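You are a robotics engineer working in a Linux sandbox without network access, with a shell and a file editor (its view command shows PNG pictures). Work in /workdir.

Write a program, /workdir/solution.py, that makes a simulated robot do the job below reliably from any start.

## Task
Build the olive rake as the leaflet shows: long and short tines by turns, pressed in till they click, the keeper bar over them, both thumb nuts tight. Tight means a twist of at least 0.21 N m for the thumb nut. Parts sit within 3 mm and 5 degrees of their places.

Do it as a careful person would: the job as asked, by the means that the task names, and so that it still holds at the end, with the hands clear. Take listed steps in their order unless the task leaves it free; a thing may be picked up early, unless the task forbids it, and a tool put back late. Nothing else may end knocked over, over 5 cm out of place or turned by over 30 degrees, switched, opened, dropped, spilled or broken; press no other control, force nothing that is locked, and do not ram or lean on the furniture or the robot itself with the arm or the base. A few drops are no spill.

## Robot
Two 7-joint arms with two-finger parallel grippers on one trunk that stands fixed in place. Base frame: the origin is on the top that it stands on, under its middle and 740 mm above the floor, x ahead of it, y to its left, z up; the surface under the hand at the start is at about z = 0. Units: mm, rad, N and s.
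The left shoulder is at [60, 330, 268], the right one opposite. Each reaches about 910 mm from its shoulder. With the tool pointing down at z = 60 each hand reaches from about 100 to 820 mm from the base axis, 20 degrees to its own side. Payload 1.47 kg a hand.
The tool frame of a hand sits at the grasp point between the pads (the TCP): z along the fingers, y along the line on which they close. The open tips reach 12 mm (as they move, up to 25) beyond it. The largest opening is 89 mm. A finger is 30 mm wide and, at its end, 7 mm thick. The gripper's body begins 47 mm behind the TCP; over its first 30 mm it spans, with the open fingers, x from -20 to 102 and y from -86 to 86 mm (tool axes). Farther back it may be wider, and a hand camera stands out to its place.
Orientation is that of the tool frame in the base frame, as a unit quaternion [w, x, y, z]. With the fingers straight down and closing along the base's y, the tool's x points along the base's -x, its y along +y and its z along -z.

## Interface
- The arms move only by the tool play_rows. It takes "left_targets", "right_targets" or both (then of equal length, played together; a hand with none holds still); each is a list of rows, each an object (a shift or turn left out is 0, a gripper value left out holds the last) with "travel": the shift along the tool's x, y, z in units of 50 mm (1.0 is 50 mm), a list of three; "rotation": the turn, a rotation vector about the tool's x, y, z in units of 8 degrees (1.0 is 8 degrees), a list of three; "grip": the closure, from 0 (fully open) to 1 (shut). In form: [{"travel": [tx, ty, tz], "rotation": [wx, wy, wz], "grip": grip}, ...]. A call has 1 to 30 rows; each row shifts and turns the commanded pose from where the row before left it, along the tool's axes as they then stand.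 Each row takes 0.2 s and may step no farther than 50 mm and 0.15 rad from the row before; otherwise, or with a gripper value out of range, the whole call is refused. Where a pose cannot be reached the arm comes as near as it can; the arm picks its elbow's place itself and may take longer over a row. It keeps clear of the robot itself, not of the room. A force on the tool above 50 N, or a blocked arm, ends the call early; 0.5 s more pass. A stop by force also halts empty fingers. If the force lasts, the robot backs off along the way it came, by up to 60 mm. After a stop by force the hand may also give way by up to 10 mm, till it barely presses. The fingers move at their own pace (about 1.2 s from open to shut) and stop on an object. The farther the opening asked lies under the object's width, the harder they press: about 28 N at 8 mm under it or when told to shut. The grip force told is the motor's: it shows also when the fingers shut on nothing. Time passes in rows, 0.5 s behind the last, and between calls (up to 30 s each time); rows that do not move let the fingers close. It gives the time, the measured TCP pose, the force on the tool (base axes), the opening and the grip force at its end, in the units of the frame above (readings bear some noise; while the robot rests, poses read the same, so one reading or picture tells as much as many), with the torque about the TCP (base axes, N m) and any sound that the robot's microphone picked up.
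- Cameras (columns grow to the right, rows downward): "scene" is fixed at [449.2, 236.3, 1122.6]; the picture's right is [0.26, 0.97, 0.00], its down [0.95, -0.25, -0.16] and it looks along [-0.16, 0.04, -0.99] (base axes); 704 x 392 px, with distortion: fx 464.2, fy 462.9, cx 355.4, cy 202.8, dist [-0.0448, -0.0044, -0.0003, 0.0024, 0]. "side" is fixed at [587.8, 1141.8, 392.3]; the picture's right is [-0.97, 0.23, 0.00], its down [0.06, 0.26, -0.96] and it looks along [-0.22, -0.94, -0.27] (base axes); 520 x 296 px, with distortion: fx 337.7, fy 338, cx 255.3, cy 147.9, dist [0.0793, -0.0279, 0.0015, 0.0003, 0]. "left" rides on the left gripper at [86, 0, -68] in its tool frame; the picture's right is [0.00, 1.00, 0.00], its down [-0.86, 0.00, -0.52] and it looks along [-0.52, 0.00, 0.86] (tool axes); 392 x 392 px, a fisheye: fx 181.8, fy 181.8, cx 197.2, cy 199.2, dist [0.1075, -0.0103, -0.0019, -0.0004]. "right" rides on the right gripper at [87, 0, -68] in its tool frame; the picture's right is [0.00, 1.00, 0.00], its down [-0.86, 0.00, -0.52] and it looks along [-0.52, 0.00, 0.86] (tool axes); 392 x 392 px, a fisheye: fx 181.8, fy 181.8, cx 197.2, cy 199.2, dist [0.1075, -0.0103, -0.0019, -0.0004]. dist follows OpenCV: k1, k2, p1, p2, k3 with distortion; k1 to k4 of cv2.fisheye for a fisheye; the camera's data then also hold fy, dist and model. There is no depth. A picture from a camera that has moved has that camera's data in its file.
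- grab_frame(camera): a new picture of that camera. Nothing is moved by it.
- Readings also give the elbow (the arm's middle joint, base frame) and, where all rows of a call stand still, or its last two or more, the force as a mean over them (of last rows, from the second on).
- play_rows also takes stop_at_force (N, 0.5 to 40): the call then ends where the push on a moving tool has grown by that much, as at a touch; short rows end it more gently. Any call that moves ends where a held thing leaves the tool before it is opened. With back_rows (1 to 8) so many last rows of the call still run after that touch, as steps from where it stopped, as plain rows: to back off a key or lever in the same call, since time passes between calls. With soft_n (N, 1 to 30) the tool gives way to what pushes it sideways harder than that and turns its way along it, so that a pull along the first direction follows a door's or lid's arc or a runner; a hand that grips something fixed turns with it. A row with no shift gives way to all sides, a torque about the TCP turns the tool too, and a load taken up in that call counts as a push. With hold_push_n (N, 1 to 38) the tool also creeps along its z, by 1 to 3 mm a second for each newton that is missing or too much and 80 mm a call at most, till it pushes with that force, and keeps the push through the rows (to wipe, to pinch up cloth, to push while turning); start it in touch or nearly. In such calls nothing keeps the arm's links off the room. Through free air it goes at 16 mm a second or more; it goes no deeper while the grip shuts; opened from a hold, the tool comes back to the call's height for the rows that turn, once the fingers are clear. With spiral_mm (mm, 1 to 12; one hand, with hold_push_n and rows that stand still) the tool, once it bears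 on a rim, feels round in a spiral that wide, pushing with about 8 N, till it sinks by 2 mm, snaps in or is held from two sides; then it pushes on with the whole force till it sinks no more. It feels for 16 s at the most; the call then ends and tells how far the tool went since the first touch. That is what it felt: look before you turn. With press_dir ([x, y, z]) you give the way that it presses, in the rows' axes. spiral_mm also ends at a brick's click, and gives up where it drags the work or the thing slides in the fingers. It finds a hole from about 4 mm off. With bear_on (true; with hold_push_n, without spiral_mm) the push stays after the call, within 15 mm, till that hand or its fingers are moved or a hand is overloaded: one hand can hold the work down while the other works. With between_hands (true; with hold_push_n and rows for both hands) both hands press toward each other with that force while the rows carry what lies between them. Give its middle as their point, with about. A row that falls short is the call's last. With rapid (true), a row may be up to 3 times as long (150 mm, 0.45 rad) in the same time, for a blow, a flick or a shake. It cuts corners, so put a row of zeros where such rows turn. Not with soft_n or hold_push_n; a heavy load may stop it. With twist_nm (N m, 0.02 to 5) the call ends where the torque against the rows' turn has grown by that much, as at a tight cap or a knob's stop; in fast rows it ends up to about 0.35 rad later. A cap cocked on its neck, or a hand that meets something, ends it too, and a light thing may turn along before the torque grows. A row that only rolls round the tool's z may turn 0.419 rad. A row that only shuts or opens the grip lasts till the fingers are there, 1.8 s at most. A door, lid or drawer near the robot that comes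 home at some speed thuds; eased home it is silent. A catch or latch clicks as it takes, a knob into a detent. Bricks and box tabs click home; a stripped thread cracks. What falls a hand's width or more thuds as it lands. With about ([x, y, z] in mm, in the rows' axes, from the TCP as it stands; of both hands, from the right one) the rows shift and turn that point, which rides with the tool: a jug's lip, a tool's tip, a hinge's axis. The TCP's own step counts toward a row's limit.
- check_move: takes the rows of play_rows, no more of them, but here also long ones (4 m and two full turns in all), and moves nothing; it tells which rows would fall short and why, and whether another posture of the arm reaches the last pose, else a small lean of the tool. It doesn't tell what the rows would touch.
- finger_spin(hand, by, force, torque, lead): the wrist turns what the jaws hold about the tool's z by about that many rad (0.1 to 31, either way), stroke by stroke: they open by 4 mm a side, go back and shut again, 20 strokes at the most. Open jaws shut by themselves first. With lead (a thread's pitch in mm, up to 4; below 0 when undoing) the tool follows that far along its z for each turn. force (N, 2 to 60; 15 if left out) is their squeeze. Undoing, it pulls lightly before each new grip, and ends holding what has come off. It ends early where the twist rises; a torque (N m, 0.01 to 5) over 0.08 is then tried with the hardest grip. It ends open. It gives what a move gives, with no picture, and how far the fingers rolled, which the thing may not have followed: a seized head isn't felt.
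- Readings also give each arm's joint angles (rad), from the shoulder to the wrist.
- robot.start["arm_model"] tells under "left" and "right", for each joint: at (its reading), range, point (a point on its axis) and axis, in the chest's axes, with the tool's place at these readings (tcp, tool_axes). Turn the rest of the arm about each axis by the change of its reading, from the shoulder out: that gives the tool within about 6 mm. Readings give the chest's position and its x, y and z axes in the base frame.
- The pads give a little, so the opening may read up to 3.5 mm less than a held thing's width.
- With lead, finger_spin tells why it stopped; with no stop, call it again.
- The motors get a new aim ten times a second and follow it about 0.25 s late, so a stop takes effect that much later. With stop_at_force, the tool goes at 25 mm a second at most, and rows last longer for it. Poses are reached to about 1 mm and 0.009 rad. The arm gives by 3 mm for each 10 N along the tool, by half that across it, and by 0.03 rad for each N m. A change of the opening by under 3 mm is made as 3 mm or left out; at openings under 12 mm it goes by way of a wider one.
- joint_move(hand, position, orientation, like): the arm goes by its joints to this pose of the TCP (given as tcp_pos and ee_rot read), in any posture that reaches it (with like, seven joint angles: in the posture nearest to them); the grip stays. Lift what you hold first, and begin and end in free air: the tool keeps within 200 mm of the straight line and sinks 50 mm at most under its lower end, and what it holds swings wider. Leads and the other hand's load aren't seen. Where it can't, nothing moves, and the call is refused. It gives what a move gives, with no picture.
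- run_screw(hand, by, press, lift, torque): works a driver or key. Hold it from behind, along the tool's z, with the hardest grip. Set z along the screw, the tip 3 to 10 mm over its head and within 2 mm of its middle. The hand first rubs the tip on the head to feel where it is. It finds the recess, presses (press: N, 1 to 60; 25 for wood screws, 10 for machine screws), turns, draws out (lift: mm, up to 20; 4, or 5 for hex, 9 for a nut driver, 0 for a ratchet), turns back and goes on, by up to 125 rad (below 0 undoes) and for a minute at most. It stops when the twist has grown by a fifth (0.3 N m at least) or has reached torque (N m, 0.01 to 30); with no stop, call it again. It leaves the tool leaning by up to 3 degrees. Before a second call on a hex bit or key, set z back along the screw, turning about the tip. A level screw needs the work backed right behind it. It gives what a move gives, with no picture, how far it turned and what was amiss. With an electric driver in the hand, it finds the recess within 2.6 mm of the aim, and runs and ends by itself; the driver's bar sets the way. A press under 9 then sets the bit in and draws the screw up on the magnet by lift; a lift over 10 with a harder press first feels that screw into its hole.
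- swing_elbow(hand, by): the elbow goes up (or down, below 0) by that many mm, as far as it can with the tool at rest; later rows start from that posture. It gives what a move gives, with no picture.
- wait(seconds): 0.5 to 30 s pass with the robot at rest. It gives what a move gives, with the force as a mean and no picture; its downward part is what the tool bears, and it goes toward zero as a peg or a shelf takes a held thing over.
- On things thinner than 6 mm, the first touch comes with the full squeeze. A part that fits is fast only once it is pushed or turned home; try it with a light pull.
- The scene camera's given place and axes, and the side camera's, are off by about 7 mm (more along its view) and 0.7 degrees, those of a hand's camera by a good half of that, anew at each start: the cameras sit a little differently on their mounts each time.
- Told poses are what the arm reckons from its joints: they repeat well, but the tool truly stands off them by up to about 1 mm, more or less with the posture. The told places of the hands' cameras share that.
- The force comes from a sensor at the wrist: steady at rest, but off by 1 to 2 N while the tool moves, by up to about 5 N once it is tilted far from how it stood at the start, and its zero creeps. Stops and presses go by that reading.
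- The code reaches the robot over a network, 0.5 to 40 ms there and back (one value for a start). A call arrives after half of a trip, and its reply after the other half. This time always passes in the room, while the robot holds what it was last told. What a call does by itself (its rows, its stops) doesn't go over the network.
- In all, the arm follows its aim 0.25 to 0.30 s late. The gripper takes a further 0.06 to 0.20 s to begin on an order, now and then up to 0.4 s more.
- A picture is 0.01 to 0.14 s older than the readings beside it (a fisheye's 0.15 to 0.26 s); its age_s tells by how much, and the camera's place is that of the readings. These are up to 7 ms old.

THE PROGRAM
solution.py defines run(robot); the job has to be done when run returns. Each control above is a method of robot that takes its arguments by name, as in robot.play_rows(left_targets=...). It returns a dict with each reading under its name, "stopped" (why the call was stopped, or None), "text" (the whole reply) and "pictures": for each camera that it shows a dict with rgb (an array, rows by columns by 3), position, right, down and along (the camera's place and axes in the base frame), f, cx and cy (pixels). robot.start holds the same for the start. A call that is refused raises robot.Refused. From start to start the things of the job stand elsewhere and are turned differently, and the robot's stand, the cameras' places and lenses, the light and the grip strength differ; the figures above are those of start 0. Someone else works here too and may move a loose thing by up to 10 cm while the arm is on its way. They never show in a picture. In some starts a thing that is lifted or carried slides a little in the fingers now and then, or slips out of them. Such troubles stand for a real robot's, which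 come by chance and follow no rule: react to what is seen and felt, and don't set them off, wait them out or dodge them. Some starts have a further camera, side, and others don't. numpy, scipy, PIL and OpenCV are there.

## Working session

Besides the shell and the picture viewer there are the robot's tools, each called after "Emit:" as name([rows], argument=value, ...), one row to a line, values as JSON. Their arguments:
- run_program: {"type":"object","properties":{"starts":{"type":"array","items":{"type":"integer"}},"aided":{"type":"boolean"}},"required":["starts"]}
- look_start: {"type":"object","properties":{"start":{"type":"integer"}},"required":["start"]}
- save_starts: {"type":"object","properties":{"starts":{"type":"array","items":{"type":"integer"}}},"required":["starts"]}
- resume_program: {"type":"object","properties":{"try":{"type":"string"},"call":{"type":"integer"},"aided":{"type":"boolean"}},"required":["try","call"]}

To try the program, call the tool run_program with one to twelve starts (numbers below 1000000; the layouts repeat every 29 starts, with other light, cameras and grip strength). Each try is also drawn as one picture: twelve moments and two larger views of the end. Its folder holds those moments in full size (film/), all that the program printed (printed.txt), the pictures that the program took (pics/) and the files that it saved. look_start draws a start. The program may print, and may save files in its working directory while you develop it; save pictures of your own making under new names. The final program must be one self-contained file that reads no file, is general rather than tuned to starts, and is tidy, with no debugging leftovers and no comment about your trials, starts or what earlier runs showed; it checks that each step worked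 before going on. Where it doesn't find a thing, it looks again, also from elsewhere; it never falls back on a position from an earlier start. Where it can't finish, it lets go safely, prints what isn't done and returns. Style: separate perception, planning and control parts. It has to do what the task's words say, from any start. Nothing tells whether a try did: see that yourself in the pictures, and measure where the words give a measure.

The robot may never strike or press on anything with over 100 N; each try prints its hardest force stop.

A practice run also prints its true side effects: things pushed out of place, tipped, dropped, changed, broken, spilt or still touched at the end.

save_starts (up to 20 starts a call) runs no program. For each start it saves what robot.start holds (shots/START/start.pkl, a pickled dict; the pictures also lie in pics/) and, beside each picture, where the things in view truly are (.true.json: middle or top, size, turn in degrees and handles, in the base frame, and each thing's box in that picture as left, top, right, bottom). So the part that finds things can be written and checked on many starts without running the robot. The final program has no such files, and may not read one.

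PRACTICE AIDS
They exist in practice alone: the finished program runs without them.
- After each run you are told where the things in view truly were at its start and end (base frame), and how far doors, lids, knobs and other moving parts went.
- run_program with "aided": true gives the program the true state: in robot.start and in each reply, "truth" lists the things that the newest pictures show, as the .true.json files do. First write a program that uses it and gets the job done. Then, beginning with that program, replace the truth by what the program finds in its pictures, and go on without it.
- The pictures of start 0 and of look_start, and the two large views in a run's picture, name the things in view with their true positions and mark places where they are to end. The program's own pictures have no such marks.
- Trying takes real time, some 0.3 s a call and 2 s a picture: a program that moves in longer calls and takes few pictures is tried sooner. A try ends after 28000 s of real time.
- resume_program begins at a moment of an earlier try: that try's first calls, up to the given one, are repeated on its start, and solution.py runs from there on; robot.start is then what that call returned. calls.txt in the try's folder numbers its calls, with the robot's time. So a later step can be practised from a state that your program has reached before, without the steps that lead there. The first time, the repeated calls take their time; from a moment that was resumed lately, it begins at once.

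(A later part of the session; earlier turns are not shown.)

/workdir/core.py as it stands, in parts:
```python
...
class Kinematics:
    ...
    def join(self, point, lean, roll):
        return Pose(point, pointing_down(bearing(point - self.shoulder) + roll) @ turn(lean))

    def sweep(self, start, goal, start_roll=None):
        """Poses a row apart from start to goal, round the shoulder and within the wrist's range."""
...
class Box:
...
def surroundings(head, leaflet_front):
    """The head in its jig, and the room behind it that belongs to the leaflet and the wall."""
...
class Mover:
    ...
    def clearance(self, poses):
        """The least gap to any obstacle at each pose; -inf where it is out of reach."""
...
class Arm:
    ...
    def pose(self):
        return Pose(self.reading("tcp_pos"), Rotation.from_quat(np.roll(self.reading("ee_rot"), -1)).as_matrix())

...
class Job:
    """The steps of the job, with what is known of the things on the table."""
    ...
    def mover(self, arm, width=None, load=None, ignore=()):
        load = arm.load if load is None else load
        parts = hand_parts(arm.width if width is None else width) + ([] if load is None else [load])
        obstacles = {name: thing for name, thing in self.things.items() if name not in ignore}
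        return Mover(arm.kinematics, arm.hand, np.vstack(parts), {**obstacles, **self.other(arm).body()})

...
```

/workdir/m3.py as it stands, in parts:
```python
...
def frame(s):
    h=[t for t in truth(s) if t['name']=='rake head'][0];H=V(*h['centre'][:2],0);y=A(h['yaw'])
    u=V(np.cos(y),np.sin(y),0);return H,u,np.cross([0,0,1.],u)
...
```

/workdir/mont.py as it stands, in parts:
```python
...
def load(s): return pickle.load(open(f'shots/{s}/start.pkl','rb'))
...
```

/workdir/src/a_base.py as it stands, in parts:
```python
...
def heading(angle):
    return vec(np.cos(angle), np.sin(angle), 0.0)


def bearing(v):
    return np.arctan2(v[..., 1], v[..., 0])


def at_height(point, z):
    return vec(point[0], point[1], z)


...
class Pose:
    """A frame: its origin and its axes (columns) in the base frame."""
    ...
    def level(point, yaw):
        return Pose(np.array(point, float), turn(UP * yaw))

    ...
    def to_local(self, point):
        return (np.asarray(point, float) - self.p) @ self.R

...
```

```bash
cd /workdir; cat src/k_loose.py src/z_dev.py lg.py
```

```text
    # ---- loose things on the table -----------------------------------------------------

    def table_views(self):
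        """Pictures of the table from ever new places, each with the frame and extent it covers."""
        self.park(self.worker)
        for view in self.look_from_afar():
            yield view, self.head, 600, 380
        for u, n in [(-170, -170), (170, -170), (380, -130), (-380, -130), (0, -100), (250, 80), (-250, 80),
                     (330, -280), (-330, -280), (0, 100)]:
            target = self.head.to_base([u, n, 0])
            view = self.look_at(self.worker, target, 400)
            if view is not None:
                yield view, Pose(target, self.head.R), 300, 300

    def on_free_table(self, point, margin):
        u, n, _ = self.head.to_local(point)
        fixed = [thing for name, thing in self.things.items() if name[0] != "loose"]
        return abs(u) < 640 and n > -385 and min(t.distance(at_height(point, 8.0)) for t in fixed) > margin

    def look_closely(self, place, distances):
        for distance in distances:
            view = self.look_at(self.worker, place, distance)
            if view is not None:
                yield view

    def approach(self, options, width, ignore):
        """Takes a hand to just above the best of the holds, given as (cost, arm, pose)."""
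        ranked = []
        for arm in self.arms:
            own = [option for option in options if option[1] is arm]
            if own:
                mover = self.mover(arm, width, ignore=ignore)
                if arm is not self.busy:
                    mover.obstacles = {k: v for k, v in mover.obstacles.items() if k[0] != self.busy.hand}
                gaps = np.minimum(*(mover.clearance([backed_off(pose, by) for _, _, pose in own]) for by in (0, HOVER)))
                ranked += [(cost - 1.5 * min(gap, 22.0), arm, pose) for (cost, _, pose), gap in zip(own, gaps) if gap > 3.0]
        ranked.sort(key=lambda option: option[0])
        for arm in dict.fromkeys(arm for _, arm, _ in ranked):
            self.use(arm)
            arm.open(width)
            for hold in [pose for _, owner, pose in ranked if owner is arm][:25]:
                if self.travel(arm, backed_off(hold, HOVER), hold):
                    return arm, hold
        raise Trouble("no hand can get at it")

    def pick(self, arm, hold, part, outline, widths):
        """Takes the thing whose frame is `part`, lifts it, and gives that frame in tool axes."""
        above = backed_off(hold, 18.0)
        arm.move(above, 25.0)
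        arm.centre(np.zeros(3), above.p)
        arm.shift(hold.p - above.p, 4.0, stop_at_force=5.0)
        if arm.pose.gap(hold)[0] > 3.0 or not widths[0] < arm.shut() < widths[1]:
            arm.open(widths[1] + 10.0)
            arm.move(backed_off(hold, HOVER), 25.0)
            raise Trouble("it did not come between the fingers")
        held = part.within(arm.pose)
        held.p[1] = 0.0
        arm.load = held.to_base(outline)
        arm.shift(UP * 8.0, 4.0)
        arm.shift(backed_off(hold, HOVER).p - hold.p, 12.0)
        return held

    def set_aside(self, arm, held, frames):
        """Puts the held thing down at one of these frames on the table, and gives that frame."""
        rests = [frame.carrier(held) for frame in frames]
        gaps = self.mover(arm).clearance([rest.raised(HOVER) for rest in rests])
        for frame, rest in itertools.islice(itertools.compress(zip(frames, rests), gaps > 25.0), 12):
            if self.travel(arm, rest.raised(HOVER), rest.raised(2.0)):
                arm.move(rest.raised(10.0), 20.0)
                arm.feel_down(14.0, 3.0, 3.0)
                arm.open(arm.width + 14.0)
                arm.shift(UP * HOVER, 25.0)
                return frame
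        raise Trouble("there is no room to put it down")

    def free_places(self, near):
        """Places on the bare table where the working hand has room, the nearest first."""
        places = [self.head.to_base([u, n, 0]) for u in range(-300, 301, 40) for n in (-115, -150, -190, -240)]
        places = [p for p in places if 290 < norm(p - at_height(self.worker.kinematics.shoulder, 0)) < 520
                  and min(thing.distance(p + UP * 10) for thing in self.things.values()) > 60]
        return sorted(places, key=lambda p: norm(p - near))

    # ---- keeper bar --------------------------------------------------------------------

    def find_loose_bar(self):
        for view, around, half_x, half_y in self.table_views():
            bar, score = find_bar(view, around, half_x, half_y)
            if score < 0.3 or not self.on_free_table(bar.p, 5.0):
                continue
            for close in self.look_closely(bar.p, (330, 400)):
                bar, fit = fit_bar(close, find_bar(close, bar, 40, 40)[0], [15, 8, 0, 0, 0, 0.05])
                print("bar", bar.p.round(1), np.degrees(bar.yaw).round(1), round(score, 2), round(fit, 2))
                if fit > 0.45:
                    self.note_nuts(close, bar, 300, 200)
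                    return bar
        raise Trouble("the keeper bar is not to be seen")

    def note_nuts(self, view, around, half_x, half_y):
        """Keeps what looks like a nut in this view as something to stay clear of."""
        for name in [name for name in self.things if name[:2] == ("loose", "nut")]:
            del self.things[name]
        places = [p for score, p in find_nuts(view, around, half_x, half_y) if score > 0.35 and self.on_free_table(p, 8.0)]
        for number, place in enumerate(places[:2]):
            self.things["loose", "nut", number] = Rod(place, place + UP * 2.0, NUT_RADIUS + 2.0)

    def bar_seats(self, held, height):
        """The hand's poses that have the bar over the head at this height, for either way round."""
        return [Pose.level(at_height(self.head.p, height), self.head.yaw + end).carrier(held) for end in (0.0, np.pi)]

    def take_bar(self):
        """Takes the bar by one end, after moving it into the open if need be."""
        outline = box_points((-170, 170), (-16, 16), (0, BAR_HEIGHT), 34.0)
        for _ in range(4):
            bar = self.find_loose_bar()
            self.things["loose", "bar"] = Box(bar, (-170, 170), (-16, 16), (0, BAR_HEIGHT))
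            options = [(cost, self.worker, pose) for cost, pose in bar_holds(bar, [150.0], (-15, -22, -28))]
            ends = [pose for _, _, pose in options]
            options += [(40 + cost + 15 * (arm is self.helper), arm, pose) for arm in self.arms
                        for cost, pose in bar_holds(bar, [0.0, 50.0, -50.0, 100.0, -100.0, 145.0, -145.0], (0, -14, 14, -27, 30))]
            arm, hold = self.approach(options, 50.0, [("loose", "bar")])
            seen, fit = fit_bar(arm.look(), bar, [12, 8, 0, 0, 0, 0.04])
            print("  hover", seen.p.round(1), np.degrees(seen.yaw).round(1), round(fit, 2))
            if fit < 0.45:
                continue
            at_end = any(hold is pose for pose in ends)
            hold = seen.carrying(hold.within(bar))
            if hold.R[:, 0] @ seen.R[:, 0] < 0:
                seen = Pose.level(seen.p, seen.yaw + np.pi)
            held = self.pick(arm, hold, seen, outline, (27.0, 36.0))
            del self.things["loose", "bar"]
            if at_end:
                return held
            self.set_aside(arm, held, [Pose.level(p, self.head.yaw + end) for p in self.free_places(bar.p)
                                       for end in (0.0, np.pi)])
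        raise Trouble("the keeper bar can't be taken")

    def set_bar(self):
        arm, held = self.worker, self.take_bar()
        clear = SOCKET_Z - SHANK + LONG.length + 22.0
        print("held", held.p.round(1), np.degrees(turn_vector(held.R @ turn([np.pi, 0, 0]))).round(2))
        for number, (above, seat) in enumerate(zip(self.bar_seats(held, clear), self.bar_seats(held, BAR_SEAT))):
            if self.travel(arm, above, seat, 335.0):
                break
        else:
            raise Trouble("there is no way for the keeper bar to the head")
        seen, fit = fit_bar(arm.look(), arm.pose.carrying(held), [4, 2, 3, 0.01, 0.04, 0.02])
        s = seen.within(arm.pose)
        print("seen", s.p.round(1), np.degrees(turn_vector(s.R @ turn([np.pi, 0, 0]))).round(2), round(fit, 2))
        arm.move(self.bar_seats(held, clear - 14.0)[number], 10.0)
        arm.centre(held.p, at_height(self.head.p, clear - 14.0))
        for _ in range(4):
            arm.feel_down(arm.pose.to_base(held.p)[2] - BAR_SEAT + 5.0, 4.0, 5.0)
            print("bar at", arm.pose.to_base(held.p).round(1), arm.reading("wrist_force"), arm.reading("moment"))
            arm.look()
            if arm.pose.to_base(held.p)[2] < BAR_SEAT + 3.0:
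                break
        else:
            raise Trouble("the bar does not go down")
        arm.open(46.0)
        arm.shift(self.head.R[:, 0] * np.sign(self.head.to_local(arm.aim.p)[0]) * 10.0 + UP * 30.0, 15.0)
        arm.shift(UP * 130.0)
        self.things["set bar"] = Box(self.head, (-170, 170), (-16, 16), (BAR_SEAT, BAR_SEAT + BAR_HEIGHT))

    # ---- thumb nuts --------------------------------------------------------------------

    def find_loose_nut(self, hint=None):
        def candidates():
            if hint is not None:
                yield hint
            for view, around, half_x, half_y in self.table_views():
                found = [(score, p) for score, p in find_nuts(view, around, half_x, half_y) if self.on_free_table(p, 5.0)]
                print("  nuts?", [(round(s, 2), p[:2].round().tolist()) for s, p in found[:3]])
                yield from [p for score, p in found[:2] if score > 0.25]

        for place in candidates():
            for view in itertools.islice(self.look_closely(place, (220, 290, 380)), 1):
                nut = fit_nut(view, Pose.level(at_height(place, NUT_HEIGHT), 0.0), 30.0)
                if nut is not None:
                    self.note_nuts(view, Pose.level(place, 0.0), 150, 150)
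                    return at_height(nut, 0.0)
        raise Trouble("a thumb nut is not to be seen")

    def take_nut(self):
        """Takes a nut from straight above, after moving it into the open if need be."""
        outline = np.array([NUT_RADIUS * heading(a) + UP * z for a in np.arange(8) * np.pi / 4 for z in (0, NUT_HEIGHT)])
        hint = None
        for _ in range(5):
            place, hint = self.find_loose_nut(hint), None
            itself = [name for name, thing in self.things.items() if name[0] == "loose" and thing.distance(place) < 0]
            options = [(cost + 35 * (arm is self.helper), arm, pose) for arm in self.arms
                       for cost, pose in nut_holds(place, arm.kinematics.shoulder)]
            arm, hold = self.approach(options, 44.0, itself)
            nut = fit_nut(arm.look(), Pose.level(at_height(place, NUT_HEIGHT), 0.0), 12.0)
            print("nut", place.round(1), nut, arm.hand, np.degrees(np.r_[arm.kinematics.split(hold)]).round())
            if nut is None:
                continue
            nut = at_height(nut, 0.0)
            held = self.pick(arm, hold.shifted(nut - place), Pose.level(nut, hold.yaw), outline, (25.0, 34.0))
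            for name in itself:
                del self.things[name]
            if arm is self.worker and hold.R[2, 2] < -0.999:
                return held
            hint = self.set_aside(arm, held, [Pose.level(p, bearing(p - arm.kinematics.shoulder) + roll)
                                              for p in self.free_places(place) for roll in (0.0, 1.5, -1.5)]).p
        raise Trouble("a thumb nut can't be taken")

    def start_nut(self, u, held):
        """Sets the held nut on the stud's plain end."""
        arm = self.worker
        top = Pose.level(self.head.to_base([u, 0, STUD_TOP]), self.head.yaw + (0.0 if u > 0 else np.pi))
        if not self.travel(arm, Pose(top.carrier(held).p + UP * 30.0, pointing_down(top.yaw)), height=335.0):
            raise Trouble("there is no way for the thumb nut to its stud")
        face = fit_nut(arm.look(), arm.pose.carrying(held).raised(NUT_HEIGHT), 10.0)
        if face is None:
            raise Trouble("the thumb nut is not to be seen in the fingers")
        bottom = arm.pose.to_local(face - UP * NUT_HEIGHT)
        print("  in hand", held.p.round(1), bottom.round(1))
        arm.shift(top.p + UP * 5.0 - arm.pose.to_base(bottom), 15.0)
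        arm.centre(bottom, top.p + UP * 5.0)
        arm.feel_down(5.0 + NUT_LEAD_IN + 5.0, 3.0, 2.0)
        depth = STUD_TOP - arm.pose.to_base(bottom)[2]
        print("  depth", round(depth, 1), arm.reading("wrist_force"))
        if depth < 6.0:
            raise Trouble("the thumb nut missed its stud")
        return top

    def tighten_nut(self, top):
        """Turns the nut down in quarter turns, between the tines, till it is tight."""
        arm, stroke, floor = self.worker, np.pi / 2, 174.0
        idle = arm.reading("moment")[2]

        def twist():
            return arm.reading("moment")[2] - idle

        def regrip(height):
            arm.load = None
            arm.play([grip_row(39.0)] + arm.roll_rows(-wrap(top.yaw + stroke / 2 - arm.aim.yaw), 4))
            goal = Pose(at_height(top.p, height), pointing_down(top.yaw + stroke / 2))
            rows = arm.rows([goal]) if arm.aim.gap(goal)[0] > 0.01 else []
            arm.aim = goal
            arm.play(rows + [grip_row(0.0)])
            if not 25.0 < arm.width < 34.0:
                raise Trouble("the thumb nut is gone from its stud")

        height = STUD_TOP - NUT_LEAD_IN + 30.5
        arm.play(arm.roll_rows(stroke / 2, 4, 1.0))
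        best = 0.0
        for count in range(40):
            height = max(floor, height - NUT_LEAD / 4)
            regrip(height)
            if best == 0.0 and arm.play(arm.roll_rows(stroke, 9), twist_nm=0.12) and twist() < 0.1:
                continue
            best = max(best, twist(), 0.01)
            seen = [round(twist(), 2)]
            while best < 0.33 and wrap(arm.aim.yaw - top.yaw) > -stroke / 2:
                arm.play(arm.roll_rows(0.09, 1))
                best = max(best, twist())
                seen.append(round(twist(), 2))
            print("  stroke", count, np.array(seen).tolist())
            if best >= 0.33:
                break
        arm.open(42.0)
        arm.move(Pose(arm.aim.p, pointing_down(top.yaw)))
        arm.move(Pose(at_height(arm.aim.p, TRANSIT_Z), arm.aim.R))
        if best < 0.33:
            raise Trouble("the thumb nut does not get tight")

    def set_nut(self, u):
        self.tighten_nut(self.start_nut(u, self.take_nut()))


def run(robot):
    job = Job(robot)
    job.survey()
    job.set_tines(LONG)
    job.set_tines(SHORT)
    job.set_bar()
    for u in STUDS:
        job.set_nut(u)
    job.park(job.worker)


# ---- development wrapper (not part of the program)
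_run = run
def run(robot):
    import pickle, traceback, time
    log = []
    class W:
        start = robot.start
        Refused = robot.Refused
        def __getattr__(s, k):
            def call(**kw):
                r = getattr(robot, k)(**kw)
                e = {a: b for a, b in r.items() if a not in ('pictures', 'text')}
                e['call'] = k; e['kw'] = {a: (len(b) if a.endswith('targets') else b) for a, b in kw.items()}
                if k == 'check_move' or r.get('stopped') or 'heard' in r.get('text', ''): e['text'] = r['text']
                if k == 'grab_frame': e['pictures'] = r['pictures']
                import sys
                f = sys._getframe(1); names = []
                while f is not None and len(names) < 8: names.append(f.f_code.co_name); f = f.f_back
                e['stack'] = names
                log.append(e)
                if r.get('stopped') and 'changed' not in r['stopped'] and 'twist' not in r['stopped']: print('  STOP', len(log), r['stopped'][:200])
                return r
            return call
    jobs = []
    init = Job.__init__
    def keep(self, rb): jobs.append(self); init(self, rb)
    Job.__init__ = keep
    t = time.time()
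    try: _run(W())
    except Exception: print(traceback.format_exc()[-900:])
    Job.__init__ = init
    j = jobs[0]
    pickle.dump(dict(log=log, start=robot.start, head=None if j.head is None else (j.head.p, j.head.yaw), mount={a.hand: a.mount for a in j.arms}), open('log.pkl', 'wb'))
    print('real %.0f s' % (time.time() - t))
import pickle,glob,numpy as np,core as C,cv2
np.set_printoptions(precision=2,suppress=True,linewidth=170)
def L(name):
    d=pickle.load(open(sorted(glob.glob(f'/workdir/runs/*{name}/log.pkl'))[-1],'rb'));return d
def job_at(d,i):
    "a Job with the readings as they stood after call i"
    class R: start=dict(d['start']);Refused=Exception
    j=C.Job(R)
    for e in d['log'][:i]: j.readings.update({k:v for k,v in e.items() if k.startswith(('left','right'))})
    for a in j.arms: a.aim=a.pose;a.mount=d['mount'][a.hand]
    j.head=C.Pose.level(*d['head']);j.worker,j.helper=sorted(j.arms,key=lambda a:j.head.to_local(a.kinematics.shoulder)[1])
    j.things.update(C.surroundings(j.head,[]));return j
```

```bash
cd /workdir; cat src/b_view.py src/c_find.py
```

```text
# ======================================================================================
# Perception
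# ======================================================================================

class View:
    """A picture with its camera's model. `mount` corrects the camera's told place and axes."""

    def __init__(self, picture, mount=np.zeros(6)):
        self.picture = picture
        self.rgb = picture["rgb"]
        told = np.array([picture["right"], picture["down"], picture["along"]], float)
        self.position = np.array(picture["position"]) + mount[:3] @ told
        self.axes = turn(mount[3:]) @ told
        self.focal = vec(picture["f"], picture.get("fy", picture["f"]))
        self.centre = vec(picture["cx"], picture["cy"])
        self.dist = list(picture.get("dist", [])) + [0.0] * 5
        self.fisheye = picture.get("model") == "fisheye"
        self.usable = np.full(self.rgb.shape[:2], 0 if self.fisheye else 255, np.uint8)
        if self.fisheye:
            middle = tuple(int(c) for c in self.centre)
            cv2.circle(self.usable, middle, int(1.17 * self.focal[0]), 255, -1)

    def project(self, points):
        x, y, z = np.moveaxis((points - self.position) @ self.axes.T, -1, 0)
        k = self.dist
        if self.fisheye:
            radius = np.hypot(x, y) + 1e-9
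            angle = np.minimum(np.arctan2(radius, z), 1.6)
            scale = angle * np.polyval([k[3], k[2], k[1], k[0], 1.0], angle ** 2) / radius
            flat = x * scale, y * scale
        else:
            depth = np.maximum(z, 0.6 * np.hypot(x, y) + 1e-9)
            a, b = x / depth, y / depth
            r2 = a * a + b * b
            scale = np.polyval([k[4], k[1], k[0], 1.0], r2)
            flat = (a * scale + 2 * k[2] * a * b + k[3] * (r2 + 2 * a * a),
                    b * scale + 2 * k[3] * a * b + k[2] * (r2 + 2 * b * b))
        return np.stack(flat, -1) * self.focal + self.centre

    def hide(self, points):
        """Leaves out the part of the picture that the hull of these points covers."""
        pixels = np.clip(self.project(points), -2000, 3000).astype(np.int32)
        cv2.fillConvexPoly(self.usable, cv2.convexHull(pixels), 0)


class Patch:
    """A view laid out on the x-y plane of a frame: columns run along x, rows along y."""

    def __init__(self, view, frame, half_x, half_y, step):
        self.frame, self.step = frame, step
        self.xs = step * np.arange(-int(half_x / step), int(half_x / step) + 1)
        self.ys = step * np.arange(-int(half_y / step), int(half_y / step) + 1)
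        x, y = np.meshgrid(self.xs, self.ys)
        pixels = view.project(frame.to_base(np.stack([x, y, 0 * x], -1))).astype(np.float32)
        self.rgb = np.maximum(cv2.remap(view.rgb.astype(np.float32), pixels, None,
                                        cv2.INTER_CUBIC), 0.0)
        self.seen = cv2.remap(view.usable, pixels, None, cv2.INTER_NEAREST) > 0

    def smooth(self, image, sigma):
        return cv2.GaussianBlur(image.astype(np.float32), (0, 0), sigma / self.step)

    def sample(self, image, x, y):
        """The image's values at places in the frame, for arrays of one shape."""
        x, y = np.broadcast_arrays(x, y)
        cols = ((x - self.xs[0]) / self.step).astype(np.float32).reshape(-1, x.shape[-1])
        rows = ((y - self.ys[0]) / self.step).astype(np.float32).reshape(-1, x.shape[-1])
        image = image.astype(np.float32)
        parts = [cv2.remap(image, cols[i:i + 30000], rows[i:i + 30000], cv2.INTER_LINEAR)
                 for i in range(0, len(cols), 30000)]
        return np.concatenate(parts).reshape(x.shape)

    def kernel(self, reach, shape):
        """An averaging kernel over the places (x, y) for which shape(x, y) holds."""
        count = int(reach / self.step) + 1
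        span = self.step * np.arange(-count, count + 1)
        weights = shape(*np.meshgrid(span, span)).astype(np.float32)
        return weights / weights.sum()

    def mean(self, image, kernel):
        return cv2.filter2D(image.astype(np.float32), -1, kernel, borderType=cv2.BORDER_CONSTANT)

    def ring_mean(self, image, inner, outer):
        return self.mean(image, self.kernel(
            outer, lambda x, y: (np.hypot(x, y) >= inner) & (np.hypot(x, y) <= outer)))

    def point(self, row, col):
        return self.frame.to_base([self.xs[col], self.ys[row], 0.0])


def ramp(value, low, high):
    return np.clip((value - low) / (high - low), 0.0, 1.0)


def greenness(rgb):
    red, green, blue = np.moveaxis(rgb, -1, 0)
    return ramp((green - np.maximum(red, blue)) / (green + 15.0), 0.04, 0.16)


def best_strip(patch, evidence, length, width, rim, yaws):
    """The strip with most evidence on it and least around it: its frame and that lead."""
    best = (None, -np.inf)
    for yaw in yaws:
        def inside(x, y, margin=0.0):
            along = x * np.cos(yaw) + y * np.sin(yaw)
            across = y * np.cos(yaw) - x * np.sin(yaw)
            return (abs(along) <= length / 2 + margin) & (abs(across) <= width / 2 + margin)
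        reach = length / 2 + width + rim
        kernel = (patch.kernel(reach, inside)
                  - patch.kernel(reach, lambda x, y: inside(x, y, rim) & ~inside(x, y, rim / 3)))
        score = patch.mean(evidence, kernel)
        row, col = np.unravel_index(np.argmax(score), score.shape)
        if score[row, col] > best[1]:
            best = (Pose.level(patch.point(row, col), patch.frame.yaw + yaw), score[row, col])
    return best


def find_head(views):
    """The head's rough frame (x along it, y away from the robot), or None."""
    found = []
    for view in views:
        patch = Patch(view, Pose.level([350.0, 0.0, SOCKET_Z], 0.0), 500, 700, 5.0)
        green = greenness(patch.smooth(patch.rgb, 3.0)) * patch.seen
        found.append(best_strip(patch, green, HEAD_LENGTH, HEAD_WIDTH, 45.0,
                                np.radians(np.arange(0, 180, 2.5))))
    frame, score = max(found, key=lambda item: item[1])
    if score < 0.4:
        return None
    facing_away = frame.R[:, 1] @ frame.p > 0
    return Pose.level(at_height(frame.p, 0.0), frame.yaw + (0.0 if facing_away else np.pi))


def fit_circle(patch, image, x, y, radius, reach):
    """The middle of the circle near (x, y) across which the image rises most evenly."""
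    angles = np.linspace(0, 2 * np.pi, 36, endpoint=False)
    span = np.linspace(-reach, reach, 25)
    xs, ys = np.meshgrid(x + span, y + span)

    def ring(r):
        return patch.sample(image, xs[..., None] + r * np.cos(angles),
                            ys[..., None] + r * np.sin(angles))
    rise = ring(radius + 0.7) - ring(radius - 0.7)
    score = np.tanh(rise / (np.percentile(abs(rise), 75) + 1e-6)).mean(-1)
    weights = np.maximum(score - 0.93 * score.max(), 0.0) + 1e-12
    return np.average(xs, weights=weights), np.average(ys, weights=weights), score.max()


def find_sockets(view, head, slack):
    """The pixels of the head's sockets by their numbers. The frame may be off by `slack`."""
    patch = Patch(view, head.raised(SOCKET_Z), 135 + slack, 25 + 1.5 * slack, 0.5)
    rgb = patch.smooth(patch.rgb, 0.5)
    level = np.log(rgb[..., 1] + 8.0)
    around = patch.ring_mean(greenness(rgb) * patch.seen, 8.0, 10.5)
    dip = patch.ring_mean(level, 8.0, 10.5) - patch.ring_mean(level, 0.0, 5.5)
    hole = ramp(dip, 0.0, 0.8) * ramp(around, 0.6, 0.9)
    shifts = np.arange(-slack, slack + 0.1, 1.0)
    dx, dy, slope, scale = (grid.ravel() for grid in np.meshgrid(
        shifts, shifts, np.linspace(-1, 1, 15) * slack / 300, np.linspace(0.94, 1.06, 9)))
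    xs = dx[:, None] + scale[:, None] * SOCKETS
    ys = dy[:, None] + slope[:, None] * SOCKETS
    scores = patch.sample(hole, xs, ys)
    best = np.argmax(scores.sum(1))
    found = {}
    for number in np.flatnonzero(scores[best] > 0.25):
        x, y, fit = fit_circle(patch, level, xs[best, number], ys[best, number],
                               SOCKET_RADIUS * scale[best], 2.5)
        if fit > 0.55:
            found[number] = view.project(patch.frame.to_base([x, y, 0.0]))
    return found


def fit_head_and_mount(sightings, head):
    """The head's frame and the camera's mount error that explain the sockets seen.

    Each sighting is a picture with its find_sockets result. Also gives the misfit in pixels.
    """
    spread = vec(4.0, 4.0, 6.0, 0.008, 0.008, 0.008)

    def unpack(values):
        return Pose.level(head.p + vec(*values[:2], 0.0), head.yaw + values[2] / 200), values[3:] * spread

    def misfits(values):
        frame, mount = unpack(values)
        return np.concatenate([
            (View(picture, mount).project(frame.to_base([[SOCKETS[n], 0.0, SOCKET_Z] for n in found]))
             - np.array(list(found.values()))).ravel() for picture, found in sightings])

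    fit = least_squares(lambda values: np.r_[misfits(values), 0.6 * values[3:]], np.zeros(9),
                        loss="soft_l1", f_scale=0.7)
    return *unpack(fit.x), float(np.sqrt(np.mean(misfits(fit.x) ** 2)))


def climb(score, spread, rounds=5, count=400):
    """The offsets, searched within about `spread`, at which score(offsets) peaks, and that peak."""
    random = np.random.default_rng(0)
    middle, spread = np.zeros(len(spread)), np.array(spread, float)
    for _ in range(rounds):
        trials = middle + spread * random.uniform(-1, 1, (count, len(spread)))
        best = trials[np.argsort(score(trials))[-count // 25:]]
        middle, spread = best.mean(0), np.maximum(2.5 * best.std(0), 0.25 * spread)
    return middle, float(score(middle[None])[0])


def edge_score(view, image, inner, outer, scale):
    """How plainly the image stands higher at the inner points than at their outer partners."""
    def sample(points):
        pixels = view.project(points).astype(np.float32)
        return (cv2.remap(image, pixels, None, cv2.INTER_LINEAR),
                cv2.remap(view.usable, pixels, None, cv2.INTER_NEAREST) > 0)
    (high, seen_in), (low, seen_out) = sample(inner), sample(outer)
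    seen = seen_in & seen_out
    return (np.tanh((high - low) / scale) * seen).sum(-1) / np.maximum(seen.sum(-1), seen.shape[-1] / 3)


def vividness(rgb):
    """High on orange, yellow and brass, lower on wood, about 0 on grey and green."""
    rgb = cv2.GaussianBlur(rgb.astype(np.float32), (0, 0), 0.6)
    return (rgb[..., 0] - rgb[..., 2]) / (rgb[..., 0] + rgb[..., 2] + 25.0)


def darkness(rgb):
    return -np.log(cv2.GaussianBlur(rgb[..., 0].astype(np.float32), (0, 0), 0.6) + 20.0)


def tine_score(view, image, feet, axes, kind, span=(0.0, 1.0), band=1.3):
    """How well the sides of tines with these feet and axes (N x 3) show in a vividness image."""
    start = SHANK + COLLAR + 10.0
    along = start + (kind.length - 4.0 - start) * np.linspace(*span, 12)
    middles = feet[:, None] + along[:, None] * axes[:, None]
    side = np.cross(axes[:, None], middles - view.position)
    side /= norm(side)[..., None]
    radius = kind.radius(along)[:, None]
    return np.minimum(*(edge_score(view, image, middles + sign * (radius - band) * side,
                                   middles + sign * (radius + band) * side, 0.12) for sign in (-1, 1)))


def find_rack(view, head, side):
    """The kind and the feet of the tines that stand in line beyond this end of the head."""
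    image, best = vividness(view.rgb), (0.0, None, None)
    for kind in (LONG, SHORT):
        row = side * RACK_PITCH * np.arange(len(kind.sockets))

        def feet(places):
            u, n = places[:, :1] + row, places[:, 1:] + 0 * row
            return head.to_base(np.stack([u, n, 0 * u + RACK_Z - SHANK], -1))

        def score(places, band=1.3):
            points = feet(places).reshape(-1, 3)
            scores = tine_score(view, image, points, np.tile(UP, (len(points), 1)), kind, band=band)
            return scores.reshape(len(places), -1).mean(1)

        grid = np.array(list(itertools.product(side * np.arange(200, 300, 2.0), np.arange(-40, 31, 2.0))))
        rough = grid[np.argmax(score(grid, 2.5))]
        offsets, fit = climb(lambda trials: score(rough + trials), [2.5, 2.5])
        # Five short tines would also fit in a row of six long ones.
        if fit > 0.4 and fit * len(row) * kind.length > best[0]:
            best = (fit * len(row) * kind.length, kind, list(feet((rough + offsets)[None])[0]))
    return best[1:] if best[0] else None


def find_leaflet_front(view, head):
    """Along the head, how far behind it the bare table ends."""
    patch = Patch(view, Pose(head.to_base([0, 250, 0]), head.R), 450, 195, 5.0)
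    vivid = vividness(patch.rgb)
    wood = np.percentile(vivid[patch.seen], 85)
    taken = patch.ring_mean((vivid < 0.6 * wood) | ~patch.seen, 0.0, 12.0) > 0.4
    taken[-4:] = True
    return [(u, 250 + patch.ys[np.argmax(taken[:, abs(patch.xs - u) <= 45].any(1))])
            for u in np.arange(-405, 406, 90)]


def find_bar(view, around, half_x, half_y):
    """The rough frame of a dark bar that lies on the table, and a score from 0 to 1."""
    patch = Patch(view, around.raised(BAR_HEIGHT), half_x + 200, half_y + 200, 5.0)
    rgb = patch.smooth(patch.rgb, 3.0)
    wood = np.percentile(rgb[..., 0][patch.seen], 60) if patch.seen.any() else 255.0
    grey = 1 - ramp(np.ptp(rgb, axis=-1) / (rgb.max(-1) + 20.0), 0.18, 0.32)
    dark = grey * (1 - ramp(rgb[..., 0] / wood, 0.55, 0.75)) * patch.seen
    frame, score = best_strip(patch, dark, BAR_LENGTH, BAR_WIDTH, 30.0, np.radians(np.arange(0, 180, 2.0)))
    return Pose(at_height(frame.p, 0.0), frame.R), score


def bar_edges(eye, band):
    """Pairs of points inside and outside the bar's outline and holes, in its own frame."""
    def level(outside):
        return 0.0 if outside else BAR_HEIGHT
    pairs = []
    for sign in (-1, 1):
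        y, x = sign * BAR_WIDTH / 2, sign * BAR_LENGTH / 2
        z = level(sign * eye[1] > BAR_WIDTH / 2)
        pairs += [((u, y - sign * band, z), (u, y + sign * band, z)) for u in np.linspace(-162, 162, 19)]
        z = level(sign * eye[0] > BAR_LENGTH / 2)
        pairs += [((x - sign * band, n, z), (x + sign * band, n, z)) for n in np.linspace(-12, 12, 9)]
    return np.array(pairs).transpose(1, 0, 2)


def fit_bar(view, frame, spread):
    """The bar's frame near the given one (spread: three shifts, three turns), and the fit."""
    image = darkness(view.rgb)
    for band, share in ((4.0, 1.0), (1.5, 0.3)):
        inner, outer = bar_edges(frame.to_local(view.position), band)

        def score(trials):
            R = frame.R @ turn(trials[:, 3:])
            origin = frame.to_base(trials[:, :3])[:, None]
            return edge_score(view, image, origin + inner @ R.transpose(0, 2, 1),
                              origin + outer @ R.transpose(0, 2, 1), 0.5)
        offsets, fit = climb(score, share * np.array(spread))
        frame = Pose(frame.to_base(offsets[:3]), frame.R @ turn(offsets[3:]))
    return frame, fit


def find_nuts(view, around, half_x, half_y):
    """Brass discs on the table as (score, place), the likeliest first."""
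    patch = Patch(view, around.raised(0.7 * NUT_HEIGHT), half_x, half_y, 2.0)
    colour = np.log(patch.smooth(patch.rgb, 2.0) + 15.0)
    features = np.stack([0.6 * colour[..., 1], 1.5 * (colour[..., 1] - colour[..., 2])], -1)
    body = patch.ring_mean(features, 5.0, 11.0)

    def around_each(image, radius):
        steps = np.round(radius / patch.step * np.array([heading(a)[:2] for a in np.arange(12) * np.pi / 6]))
        return np.array([np.roll(image, step.astype(int), (0, 1)) for step in steps])
    apart = np.sort(norm(around_each(features, 22.0) - body), axis=0)[2]
    uneven = norm(around_each(features, 9.0) - body).mean(0)
    red, green, blue = np.moveaxis(patch.ring_mean(colour, 5.0, 11.0), -1, 0)
    brass = (green - blue > 0.2) & (red - green > -0.08) & (red - green < 0.75 * (green - blue) + 0.05)
    score = (apart - 0.8 * uneven) * brass * (patch.ring_mean(patch.seen, 0.0, 16.0) > 0.9)
    peaks = np.argwhere((score > 0.1) & (score >= cv2.dilate(score, np.ones((15, 15), np.uint8))))
    return sorted(((float(score[row, col]), at_height(patch.point(row, col), 0.0)) for row, col in peaks),
                  key=lambda item: -item[0])


def fit_nut(view, face, reach):
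    """The middle of the nut's top face near the origin of the frame `face`, or None."""
    patch = Patch(view, face, reach + 25, reach + 25, 0.5)
    rgb = patch.smooth(patch.rgb, 0.5)
    level = np.log(rgb[..., 1] + 15.0)
    yellow = level - np.log(rgb[..., 2] + 15.0)
    mean = patch.ring_mean(level, 6.5, 12.5)
    spread = np.sqrt(np.maximum(patch.ring_mean(level ** 2, 6.5, 12.5) - mean ** 2, 0.0))
    beyond = [patch.ring_mean(image, 6.5, 12.5) - patch.ring_mean(image, 17.0, 22.0) for image in (level, yellow)]
    score = (ramp(mean - patch.ring_mean(level, 0.0, 3.0) - 1.5 * spread, 0.0, 1.5)
             * ramp(np.hypot(beyond[0], 1.5 * beyond[1]), 0.08, 0.3)
             * (patch.ring_mean(yellow, 6.5, 12.5) > 0.2))
    score *= np.hypot(*np.meshgrid(patch.xs, patch.ys)) <= reach
    row, col = np.unravel_index(np.argmax(score), score.shape)
    if score[row, col] < 0.1:
        return None
    x, y, _ = fit_circle(patch, level, patch.xs[col], patch.ys[row], NUT_BORE, 2.0)
    return face.to_base([x, y, 0.0])
```

```bash
cd /workdir; cat m3.py mont.py show.py; ls runs | tail -12; cat runs/*start87/printed.txt; cat > t2.py <<'E'
import pickle,numpy as np,core as C,sys,time
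from mont import load
from m3 import frame
np.set_printoptions(precision=2,suppress=True,linewidth=170)
def job(s):
    class R: start=load(s);Refused=Exception
    j=C.Job(R);H,u,n=frame(s)
    j.head=C.Pose.level(C.at_height(H,0),C.bearing(np.array(u)))
    if j.head.R[:,1]@j.head.p<0: j.head=C.Pose.level(j.head.p,j.head.yaw+np.pi)
    j.worker,j.helper=sorted(j.arms,key=lambda a:j.head.to_local(a.kinematics.shoulder)[1])
    j.things.update(C.surroundings(j.head,[(u,60.0) for u in np.arange(-405,406,90)]))
    j.things["racks"] = C.Box(j.head, (-450, 450), (-40, 20), (0, 170))
    return j
if __name__=='__main__':
  for s in (0,1,2,4):
    j=job(s);arm=j.helper;sh=arm.kinematics.shoulder
    print(s,arm.hand,sh,arm.pose.p,arm.kinematics.limits.round(2).tolist())
    for ang in (-165,-155,-140,-120,-100,-80):
        a=np.radians(ang)*np.sign(sh[1])
        g=arm.kinematics.join(C.at_height(sh+320*C.heading(a),400),np.zeros(3),0.0)
        m=j.mover(arm);path=arm.kinematics.sweep(arm.pose,g,arm.roll)
        print(ang,g.p,m.clearance([g]),m.clearance(path).round())
E
python t2.py
```

```text
from dev import *
from mont import load
import json
def truth(s): return json.load(open(f'shots/{s}/pics/000_scene.true.json'))['things']
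def frame(s):
    h=[t for t in truth(s) if t['name']=='rake head'][0];H=V(*h['centre'][:2],0);y=A(h['yaw'])
    u=V(np.cos(y),np.sin(y),0);return H,u,np.cross([0,0,1.],u)
if __name__=='__main__':
  ims=[]
  for s in [0,1,2,4,5,10]:
    c=load(s)['pictures']['scene'];H,u,n=frame(s)
    im=warp(c,H,u,-n,(-1000,1000),(-600,500),2.5)[:,:,::-1].copy()
    for x in range(-1000,1000,100): cv2.line(im,(int((x+1000)/2.5),0),(int((x+1000)/2.5),999),(255,255,0) if x else (0,0,255),1)
    for z in range(-600,500,100): cv2.line(im,(0,int((600+z)/2.5)),(999,int((600+z)/2.5)),(255,255,0) if z else (0,0,255),1)
    ims.append(im)
  cv2.imwrite('v/a.png',np.vstack([np.hstack(ims[i:i+2]) for i in(0,2,4)]))
  for s in range(29):
    H,u,n=frame(s);f=lambda p:np.round([(V(*p[:2],0)-H)@u,(V(*p[:2],0)-H)@n]).astype(int).tolist()
    print(s,'L',f([60,330]),'R',f([60,-330]),'O',f([0,0]),[(t['name'][:5],f(t['centre']),int((t['yaw']-np.degrees(np.arctan2(u[1],u[0]))+90)%180-90) if 'nut' not in t['name'] else '') for t in truth(s) if t['name'] in('keeper bar','thumb nut','leaflet')])
import pickle,cv2,numpy as np,sys
def load(s): return pickle.load(open(f'shots/{s}/start.pkl','rb'))
if __name__=='__main__':
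    for g in range(5):
        ims=[]
        for s in range(g*6,g*6+6):
            if s<29:
                im=load(s)['pictures']['scene']['rgb'][:,:,::-1].copy()
                print(s,im.shape,list(load(s)['pictures']))
                im=cv2.resize(im,(704,392))
                cv2.putText(im,str(s),(5,25),0,1,(0,255,255),2)
            else: im=np.zeros((392,704,3),np.uint8)
            ims.append(im)
        cv2.imwrite(f'v/scene{g}.png',np.vstack([np.hstack(ims[i:i+2]) for i in (0,2,4)]))
import sys,cv2,numpy as np,glob
# show.py out scale cols files...
out,sc,cols=sys.argv[1],float(sys.argv[2]),int(sys.argv[3])
ims=[]
for f in sys.argv[4:]:
    crop=None
    if ':' in f:
        f,c=f.split(':'); crop=list(map(int,c.split(',')))
    im=cv2.imread(f)
    if crop: im=im[crop[1]:crop[3],crop[0]:crop[2]]
    im=cv2.resize(im,None,fx=sc,fy=sc,interpolation=cv2.INTER_CUBIC)
    cv2.putText(im,f.split('/')[-1][:-4],(3,14),0,.5,(0,255,255),1)
    ims.append(im)
H=max(i.shape[0] for i in ims);W=max(i.shape[1] for i in ims)
rows=(len(ims)+cols-1)//cols
o=np.zeros((H*rows,W*cols,3),np.uint8)
for k,i in enumerate(ims): o[k//cols*H:k//cols*H+i.shape[0],k%cols*W:k%cols*W+i.shape[1]]=i
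cv2.imwrite('v/'+out+'.png',o)
011_start0
012_start0
013_start0
014_start0
016_start58
016_start59
016_start60
016_start62
017_start87
017_start88
017_start89
017_start91
Traceback (most recent call last):
  File "solution.py", line 1445, in run
    try: _run(W())
         ~~~~^^^^^
  File "solution.py", line 1408, in run
    job.survey()
    ~~~~~~~~~~^^
  File "solution.py", line 1051, in survey
    self.calibrate(arm)
    ~~~~~~~~~~~~~~^^^^^
  File "solution.py", line 1027, in calibrate
    self.use(arm)
    ~~~~~~~~^^^^^
  File "solution.py", line 975, in use
    self.park(self.other(arm))
    ~~~~~~~~~^^^^^^^^^^^^^^^^^
  File "solution.py", line 971, in park
    raise Trouble(f"the {arm.hand} arm can't get out of the way")
<run_path>.Trouble: the right arm can't get out of the way

real 6 s
0 right [  60.2 -330.1  268.1] [462.3  25.9 350.2] [[-3.05, 3.05], [-2.02, 2.06], [-3.05, 3.05], [-0.05, 3.16], [-3.05, 3.05], [-1.66, 3.11], [-3.05, 3.05]]
-165 [-248.9  -247.28  400.  ] [94.8] [ 68.  76. 100.  99.  98.  66.  26. -10. -25. -27. -33. -21.  -5. -20. -20. -30. -24.  -4.   5.  31.  59.  83.  93.  94.  94.  95.]
-155 [-229.82 -194.86  400.  ] [93.8] [ 68.  77. 100.  99.  98.  67.  27.  -9. -26. -21. -32. -12.  -9. -17. -16. -33. -28. -13.  -0.  24.  45.  70.  93.  94.]
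-140 [-184.93 -124.41  400.  ] [39.11] [ 68.  77. 100.  99.  98.  69.  31.  -5. -28. -14. -22.  -3. -12. -17. -16. -39. -30. -18. -13.  13.  39.]
-120 [-99.8  -52.97 400.  ] [-8.87] [ 69.  73.  82.  99.  99.  98.  98.  85.  73.  52.  22.  -8. -20.  -9.]
-100 [  4.63 -14.96 400.  ] [-8.13] [ 69.  73.  79.  92. 100.  99.  99.  98.  85.  69.  57.  48.  20.  -8.]
-80 [115.77 -14.96 400.  ] [83.54] [ 70.  72.  75.  80.  88. 100. 100. 100.  99.  99.  98.  98.  97.  97.  92.  84.]
1 right [  60.13 -329.98  268.  ] [385.7  67.5 362.2] [[-3.05, 3.05], [-2.02, 2.06], [-3.05, 3.05], [-0.05, 3.16], [-3.05, 3.05], [-1.66, 3.11], [-3.05, 3.05]]
-165 [-248.96 -247.15  400.  ] [0.79] [  0.  -0.  -1.  -2.  -2.  -3.  -3.  -4.  -4.  -4.  -4. -17. -19. -27. -22.  -4.  -3.  -3.  -2.  -2.  -1.  -1.   0.   1.]
-155 [-229.89 -194.74  400.  ] [-0.7] [  0.  -0.  -1.  -2.  -2.  -3.  -3.  -4.  -4.  -4.  -5. -21. -17. -34. -30. -14.  -3.  -3.  -2.  -2.  -1.  -1.]
-140 [-185.   -124.28  400.  ] [-2.57] [  0.  -0.  -1.  -2.  -2.  -3.  -3.  -4.  -4.  -4.  -8. -18. -17. -39. -30. -19. -13.  -3.  -3.]
-120 [-99.87 -52.85 400.  ] [-8.99] [  1.   0.  -0.  -1.  -1.  -2.  -3.  -3.  -4.  -4. -10. -16.  -9.]
-100 [  4.56 -14.84 400.  ] [-8.29] [ 1.  1.  0. -0. -1. -1. -2. -2. -2. -3. -3. -4. -4. -8.]
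-80 [115.7  -14.84 400.  ] [-2.78] [ 1.  1.  1.  0.  0. -0. -0. -1. -1. -1. -2. -2. -2. -2. -3.]
2 left [ 60.27 329.99 268.  ] [315.3 -57.3 411.3] [[-3.05, 3.05], [-2.02, 2.06], [-3.05, 3.05], [-0.05, 3.16], [-3.05, 3.05], [-1.66, 3.11], [-3.05, 3.05]]
-165 [-248.83  247.17  400.  ] [94.67] [ 98.  65.  25.  -4.  -6. -28. -18. -21.  -9. -18. -32. -36. -10.   2.  36.  65.  92.  94.  94.  95.]
-155 [-229.75  194.75  400.  ] [93.68] [ 98.  64.  24.  -6.  -7. -25. -16. -13. -16. -11. -37. -30. -14.   7.  31.  60.  91.  94.]
-140 [-184.87  124.3   400.  ] [38.94] [ 99.  67.  28.  -3. -11. -13. -14.  -8.  -7. -15. -18. -31. -16. -19.  10.  39.]
-120 [-99.73  52.86 400.  ] [-8.98] [ 99.  96.  72.  53.  39.  35.  41.  38.  13. -15. -18.  -9.]
-100 [  4.7   14.85 400.  ] [-8.19] [99. 99. 93. 76. 62. 48. 36. 27. 20. 16. 16. 13. -8.]
-80 [115.83  14.85 400.  ] [62.97] [99. 99. 99. 99. 98. 89. 81. 74. 69. 65. 63. 62. 62. 63.]
4 left [ 60.07 329.99 267.9 ] [387.8 -51.8 328.2] [[-3.05, 3.05], [-2.02, 2.06], [-3.05, 3.05], [-0.05, 3.16], [-3.05, 3.05], [-1.66, 3.11], [-3.05, 3.05]]
-165 [-249.03  247.17  400.  ] [0.84] [  1.  -0.  -1.  -2.  -2.  -3.  -3.  -4.  -4.  -4. -14. -20. -18. -30. -16.  -3.  -3.  -3.  -2.  -1.  -1.   0.   1.]
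-155 [-229.95  194.75  400.  ] [-0.66] [  1.  -0.  -1.  -2.  -2.  -3.  -3.  -4.  -4.  -4. -20. -20. -26. -39. -10.  -8.  -3.  -3.  -2.  -1.  -1.]
-140 [-185.07  124.3   400.  ] [-2.52] [  1.  -0.  -1.  -1.  -2.  -3.  -3.  -3.  -4.  -4.  -8. -21. -19. -38. -29. -18. -13.  -3.  -3.]
-120 [-99.93  52.86 400.  ] [-8.98] [  1.   1.  -0.  -1.  -1.  -2.  -3.  -3.  -4.  -4. -13. -18.  -9.]
-100 [  4.5   14.85 400.  ] [-8.32] [ 1.  1.  0. -0. -0. -1. -1. -2. -2. -3. -3. -4. -4. -8.]
-80 [115.63  14.85 400.  ] [-2.73] [ 1.  1.  1.  1.  0.  0. -0. -1. -1. -1. -1. -2. -2. -2. -3.]
```

```bash
cd /workdir; python m3.py; python show.py out 1.3 2 shots/1/pics/000_scene.png shots/4/pics/000_scene.png shots/0/pics/000_scene.png shots/2/pics/000_scene.png; cat runs/016_start59/printed.txt | tail -30
```

```text
0 L [124, -331] R [591, 136] O [400, -140] [('keepe', [-279, -166], 24), ('thumb', [23, -264], ''), ('thumb', [240, -137], ''), ('leafl', [-57, 176], 3)]
1 L [24, -331] R [491, 136] O [300, -140] [('keepe', [-154, -228], -3), ('thumb', [205, -160], ''), ('thumb', [311, -246], ''), ('leafl', [-125, 274], -1)]
2 L [-591, 136] R [-124, -331] O [-400, -140] [('keepe', [-137, -182], 1), ('thumb', [206, -195], ''), ('thumb', [286, -165], ''), ('leafl', [-66, 241], -2)]
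3 L [124, -331] R [591, 136] O [400, -140] [('keepe', [-223, -214], 41), ('thumb', [192, -100], ''), ('thumb', [332, -82], ''), ('leafl', [-63, 180], 3)]
4 L [-491, 136] R [-24, -331] O [-300, -140] [('keepe', [-56, -152], 5), ('thumb', [205, -57], ''), ('thumb', [186, -250], ''), ('leafl', [5, 209], 8)]
5 L [-491, 136] R [-24, -331] O [-300, -140] [('keepe', [-28, -131], -15), ('thumb', [194, -131], ''), ('thumb', [239, -240], ''), ('leafl', [25, 264], 15)]
6 L [-591, 136] R [-124, -331] O [-400, -140] [('keepe', [-172, -200], -2), ('thumb', [170, -113], ''), ('thumb', [191, -180], ''), ('leafl', [-8, 261], -18)]
7 L [124, -331] R [591, 136] O [400, -140] [('keepe', [-220, -197], -11), ('thumb', [213, -179], ''), ('thumb', [284, -88], ''), ('leafl', [-120, 173], 6)]
8 L [-491, 136] R [-24, -331] O [-300, -140] [('keepe', [-106, -229], -5), ('thumb', [211, -188], ''), ('thumb', [354, -248], ''), ('leafl', [62, 216], 9)]
9 L [124, -331] R [591, 136] O [400, -140] [('keepe', [-178, -116], -13), ('thumb', [48, -190], ''), ('thumb', [233, -100], ''), ('leafl', [-117, 192], 5)]
10 L [124, -331] R [591, 136] O [400, -140] [('keepe', [-280, -168], -6), ('thumb', [299, 53], ''), ('thumb', [304, -194], ''), ('leafl', [-45, 298], -11)]
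11 L [24, -331] R [491, 136] O [300, -140] [('keepe', [-247, -167], -16), ('thumb', [19, -103], ''), ('thumb', [180, -201], ''), ('leafl', [-110, 220], 16)]
12 L [-591, 136] R [-124, -331] O [-400, -140] [('keepe', [-143, -146], 3), ('thumb', [216, -166], ''), ('thumb', [221, -106], ''), ('leafl', [-45, 178], -2)]
13 L [-591, 136] R [-124, -331] O [-400, -140] [('keepe', [-158, -139], -13), ('thumb', [280, -148], ''), ('thumb', [375, -95], ''), ('leafl', [9, 303], -7)]
14 L [124, -331] R [591, 136] O [400, -140] [('keepe', [-266, -222], -45), ('thumb', [257, -151], ''), ('thumb', [316, -153], ''), ('leafl', [-124, 252], 5)]
15 L [124, -331] R [591, 136] O [400, -140] [('keepe', [-253, -235], 30), ('thumb', [96, -156], ''), ('thumb', [216, -148], ''), ('leafl', [16, 291], 3)]
16 L [124, -331] R [591, 136] O [400, -140] [('keepe', [-127, -237], 33), ('thumb', [316, -80], ''), ('thumb', [269, -182], ''), ('leafl', [28, 272], -15)]
17 L [124, -331] R [591, 136] O [400, -140] [('keepe', [-234, -218], -20), ('thumb', [168, -91], ''), ('thumb', [329, -93], ''), ('leafl', [-110, 230], -13)]
18 L [124, -331] R [591, 136] O [400, -140] [('keepe', [-188, -160], 9), ('thumb', [176, -248], ''), ('thumb', [271, -172], ''), ('leafl', [34, 201], -4)]
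19 L [124, -331] R [591, 136] O [400, -140] [('keepe', [-213, -209], -39), ('thumb', [60, -95], ''), ('thumb', [309, -134], ''), ('leafl', [-78, 250], 12)]
20 L [124, -331] R [591, 136] O [400, -140] [('keepe', [-271, -163], -26), ('thumb', [121, -117], ''), ('thumb', [300, -116], ''), ('leafl', [-46, 296], 2)]
21 L [124, -331] R [591, 136] O [400, -140] [('keepe', [-233, -138], -16), ('thumb', [127, -78], ''), ('thumb', [306, 46], ''), ('leafl', [-49, 236], 17)]
22 L [-591, 136] R [-124, -331] O [-400, -140] [('keepe', [-286, -223], -3), ('thumb', [277, -202], ''), ('thumb', [293, -81], ''), ('leafl', [4, 245], 18)]
23 L [-591, 136] R [-124, -331] O [-400, -140] [('keepe', [-141, -178], 3), ('thumb', [155, -129], ''), ('thumb', [269, -242], ''), ('leafl', [102, 242], 13)]
24 L [124, -331] R [591, 136] O [400, -140] [('keepe', [-194, -218], 16), ('thumb', [86, -122], ''), ('thumb', [317, -109], ''), ('leafl', [-88, 220], 7)]
25 L [124, -331] R [591, 136] O [400, -140] [('keepe', [-180, -152], 15), ('thumb', [201, -115], ''), ('thumb', [276, -287], ''), ('leafl', [-47, 241], 7)]
26 L [-591, 136] R [-124, -331] O [-400, -140] [('keepe', [-129, -182], -15), ('thumb', [86, -285], ''), ('thumb', [255, -104], ''), ('leafl', [52, 207], 4)]
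27 L [124, -331] R [591, 136] O [400, -140] [('keepe', [-117, -175], -5), ('thumb', [189, -74], ''), ('thumb', [290, -69], ''), ('leafl', [-135, 267], -7)]
28 L [124, -331] R [591, 136] O [400, -140] [('keepe', [-203, -182], -4), ('thumb', [127, -156], ''), ('thumb', [268, -114], ''), ('leafl', [-98, 243], -17)]
head at [312.1 113.1], -134.97 deg; misfit 0.21 px
long [[-235.1, -269.1, -303.1, -337.1, -371.1, -405.1], [-9.4, -9.4, -9.4, -9.4, -9.4, -9.4]]
short [[242.6, 276.6, 310.6, 344.6, 378.6], [-9.4, -9.4, -9.4, -9.4, -9.4]]
long -110.0 depth 16.9 [8.3, 11.8, 15.0, 18.3, 20.8] heard: snap
long -66.0 depth 16.9 [8.7, 12.1, 14.5] heard: snap
long -22.0 depth 16.9 [8.6, 11.8, 14.3] heard: snap
long 22.0 depth 16.9 [8.6, 11.7, 15.2, 18.5, 20.2, 23.1] heard: snap
long 66.0 depth 17.0 [8.5, 12.1, 15.2, 18.7, 20.6, 24.2, 26.8] heard: snap
long 110.0 depth 16.0 [8.8, 11.9, 15.5, 18.8, 19.8] heard: snap
short 88.0 depth 16.9 [9.6, 12.5] heard: snap
short 44.0 depth 17.0 [9.3, 13.2, 17.2, 18.8, 21.8] heard: snap
short 0.0 depth 17.1 [9.2, 12.1] heard: snap
short -44.0 depth 15.7 [9.3, 12.9, 16.2, 18.4] heard: snap
Traceback (most recent call last):
  File "solution.py", line 1112, in run
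    try: _run(W())
         ~~~~^^^^^
  File "solution.py", line 1081, in run
    job.set_tines(SHORT)
    ~~~~~~~~~~~~~^^^^^^^
  File "solution.py", line 1072, in set_tines
    foot = self.take_tine(kind, slot)
  File "solution.py", line 1022, in take_tine
    raise Trouble(f"a {kind.name} tine is out of reach")
<run_path>.Trouble: a short tine is out of reach

real 391 s
```

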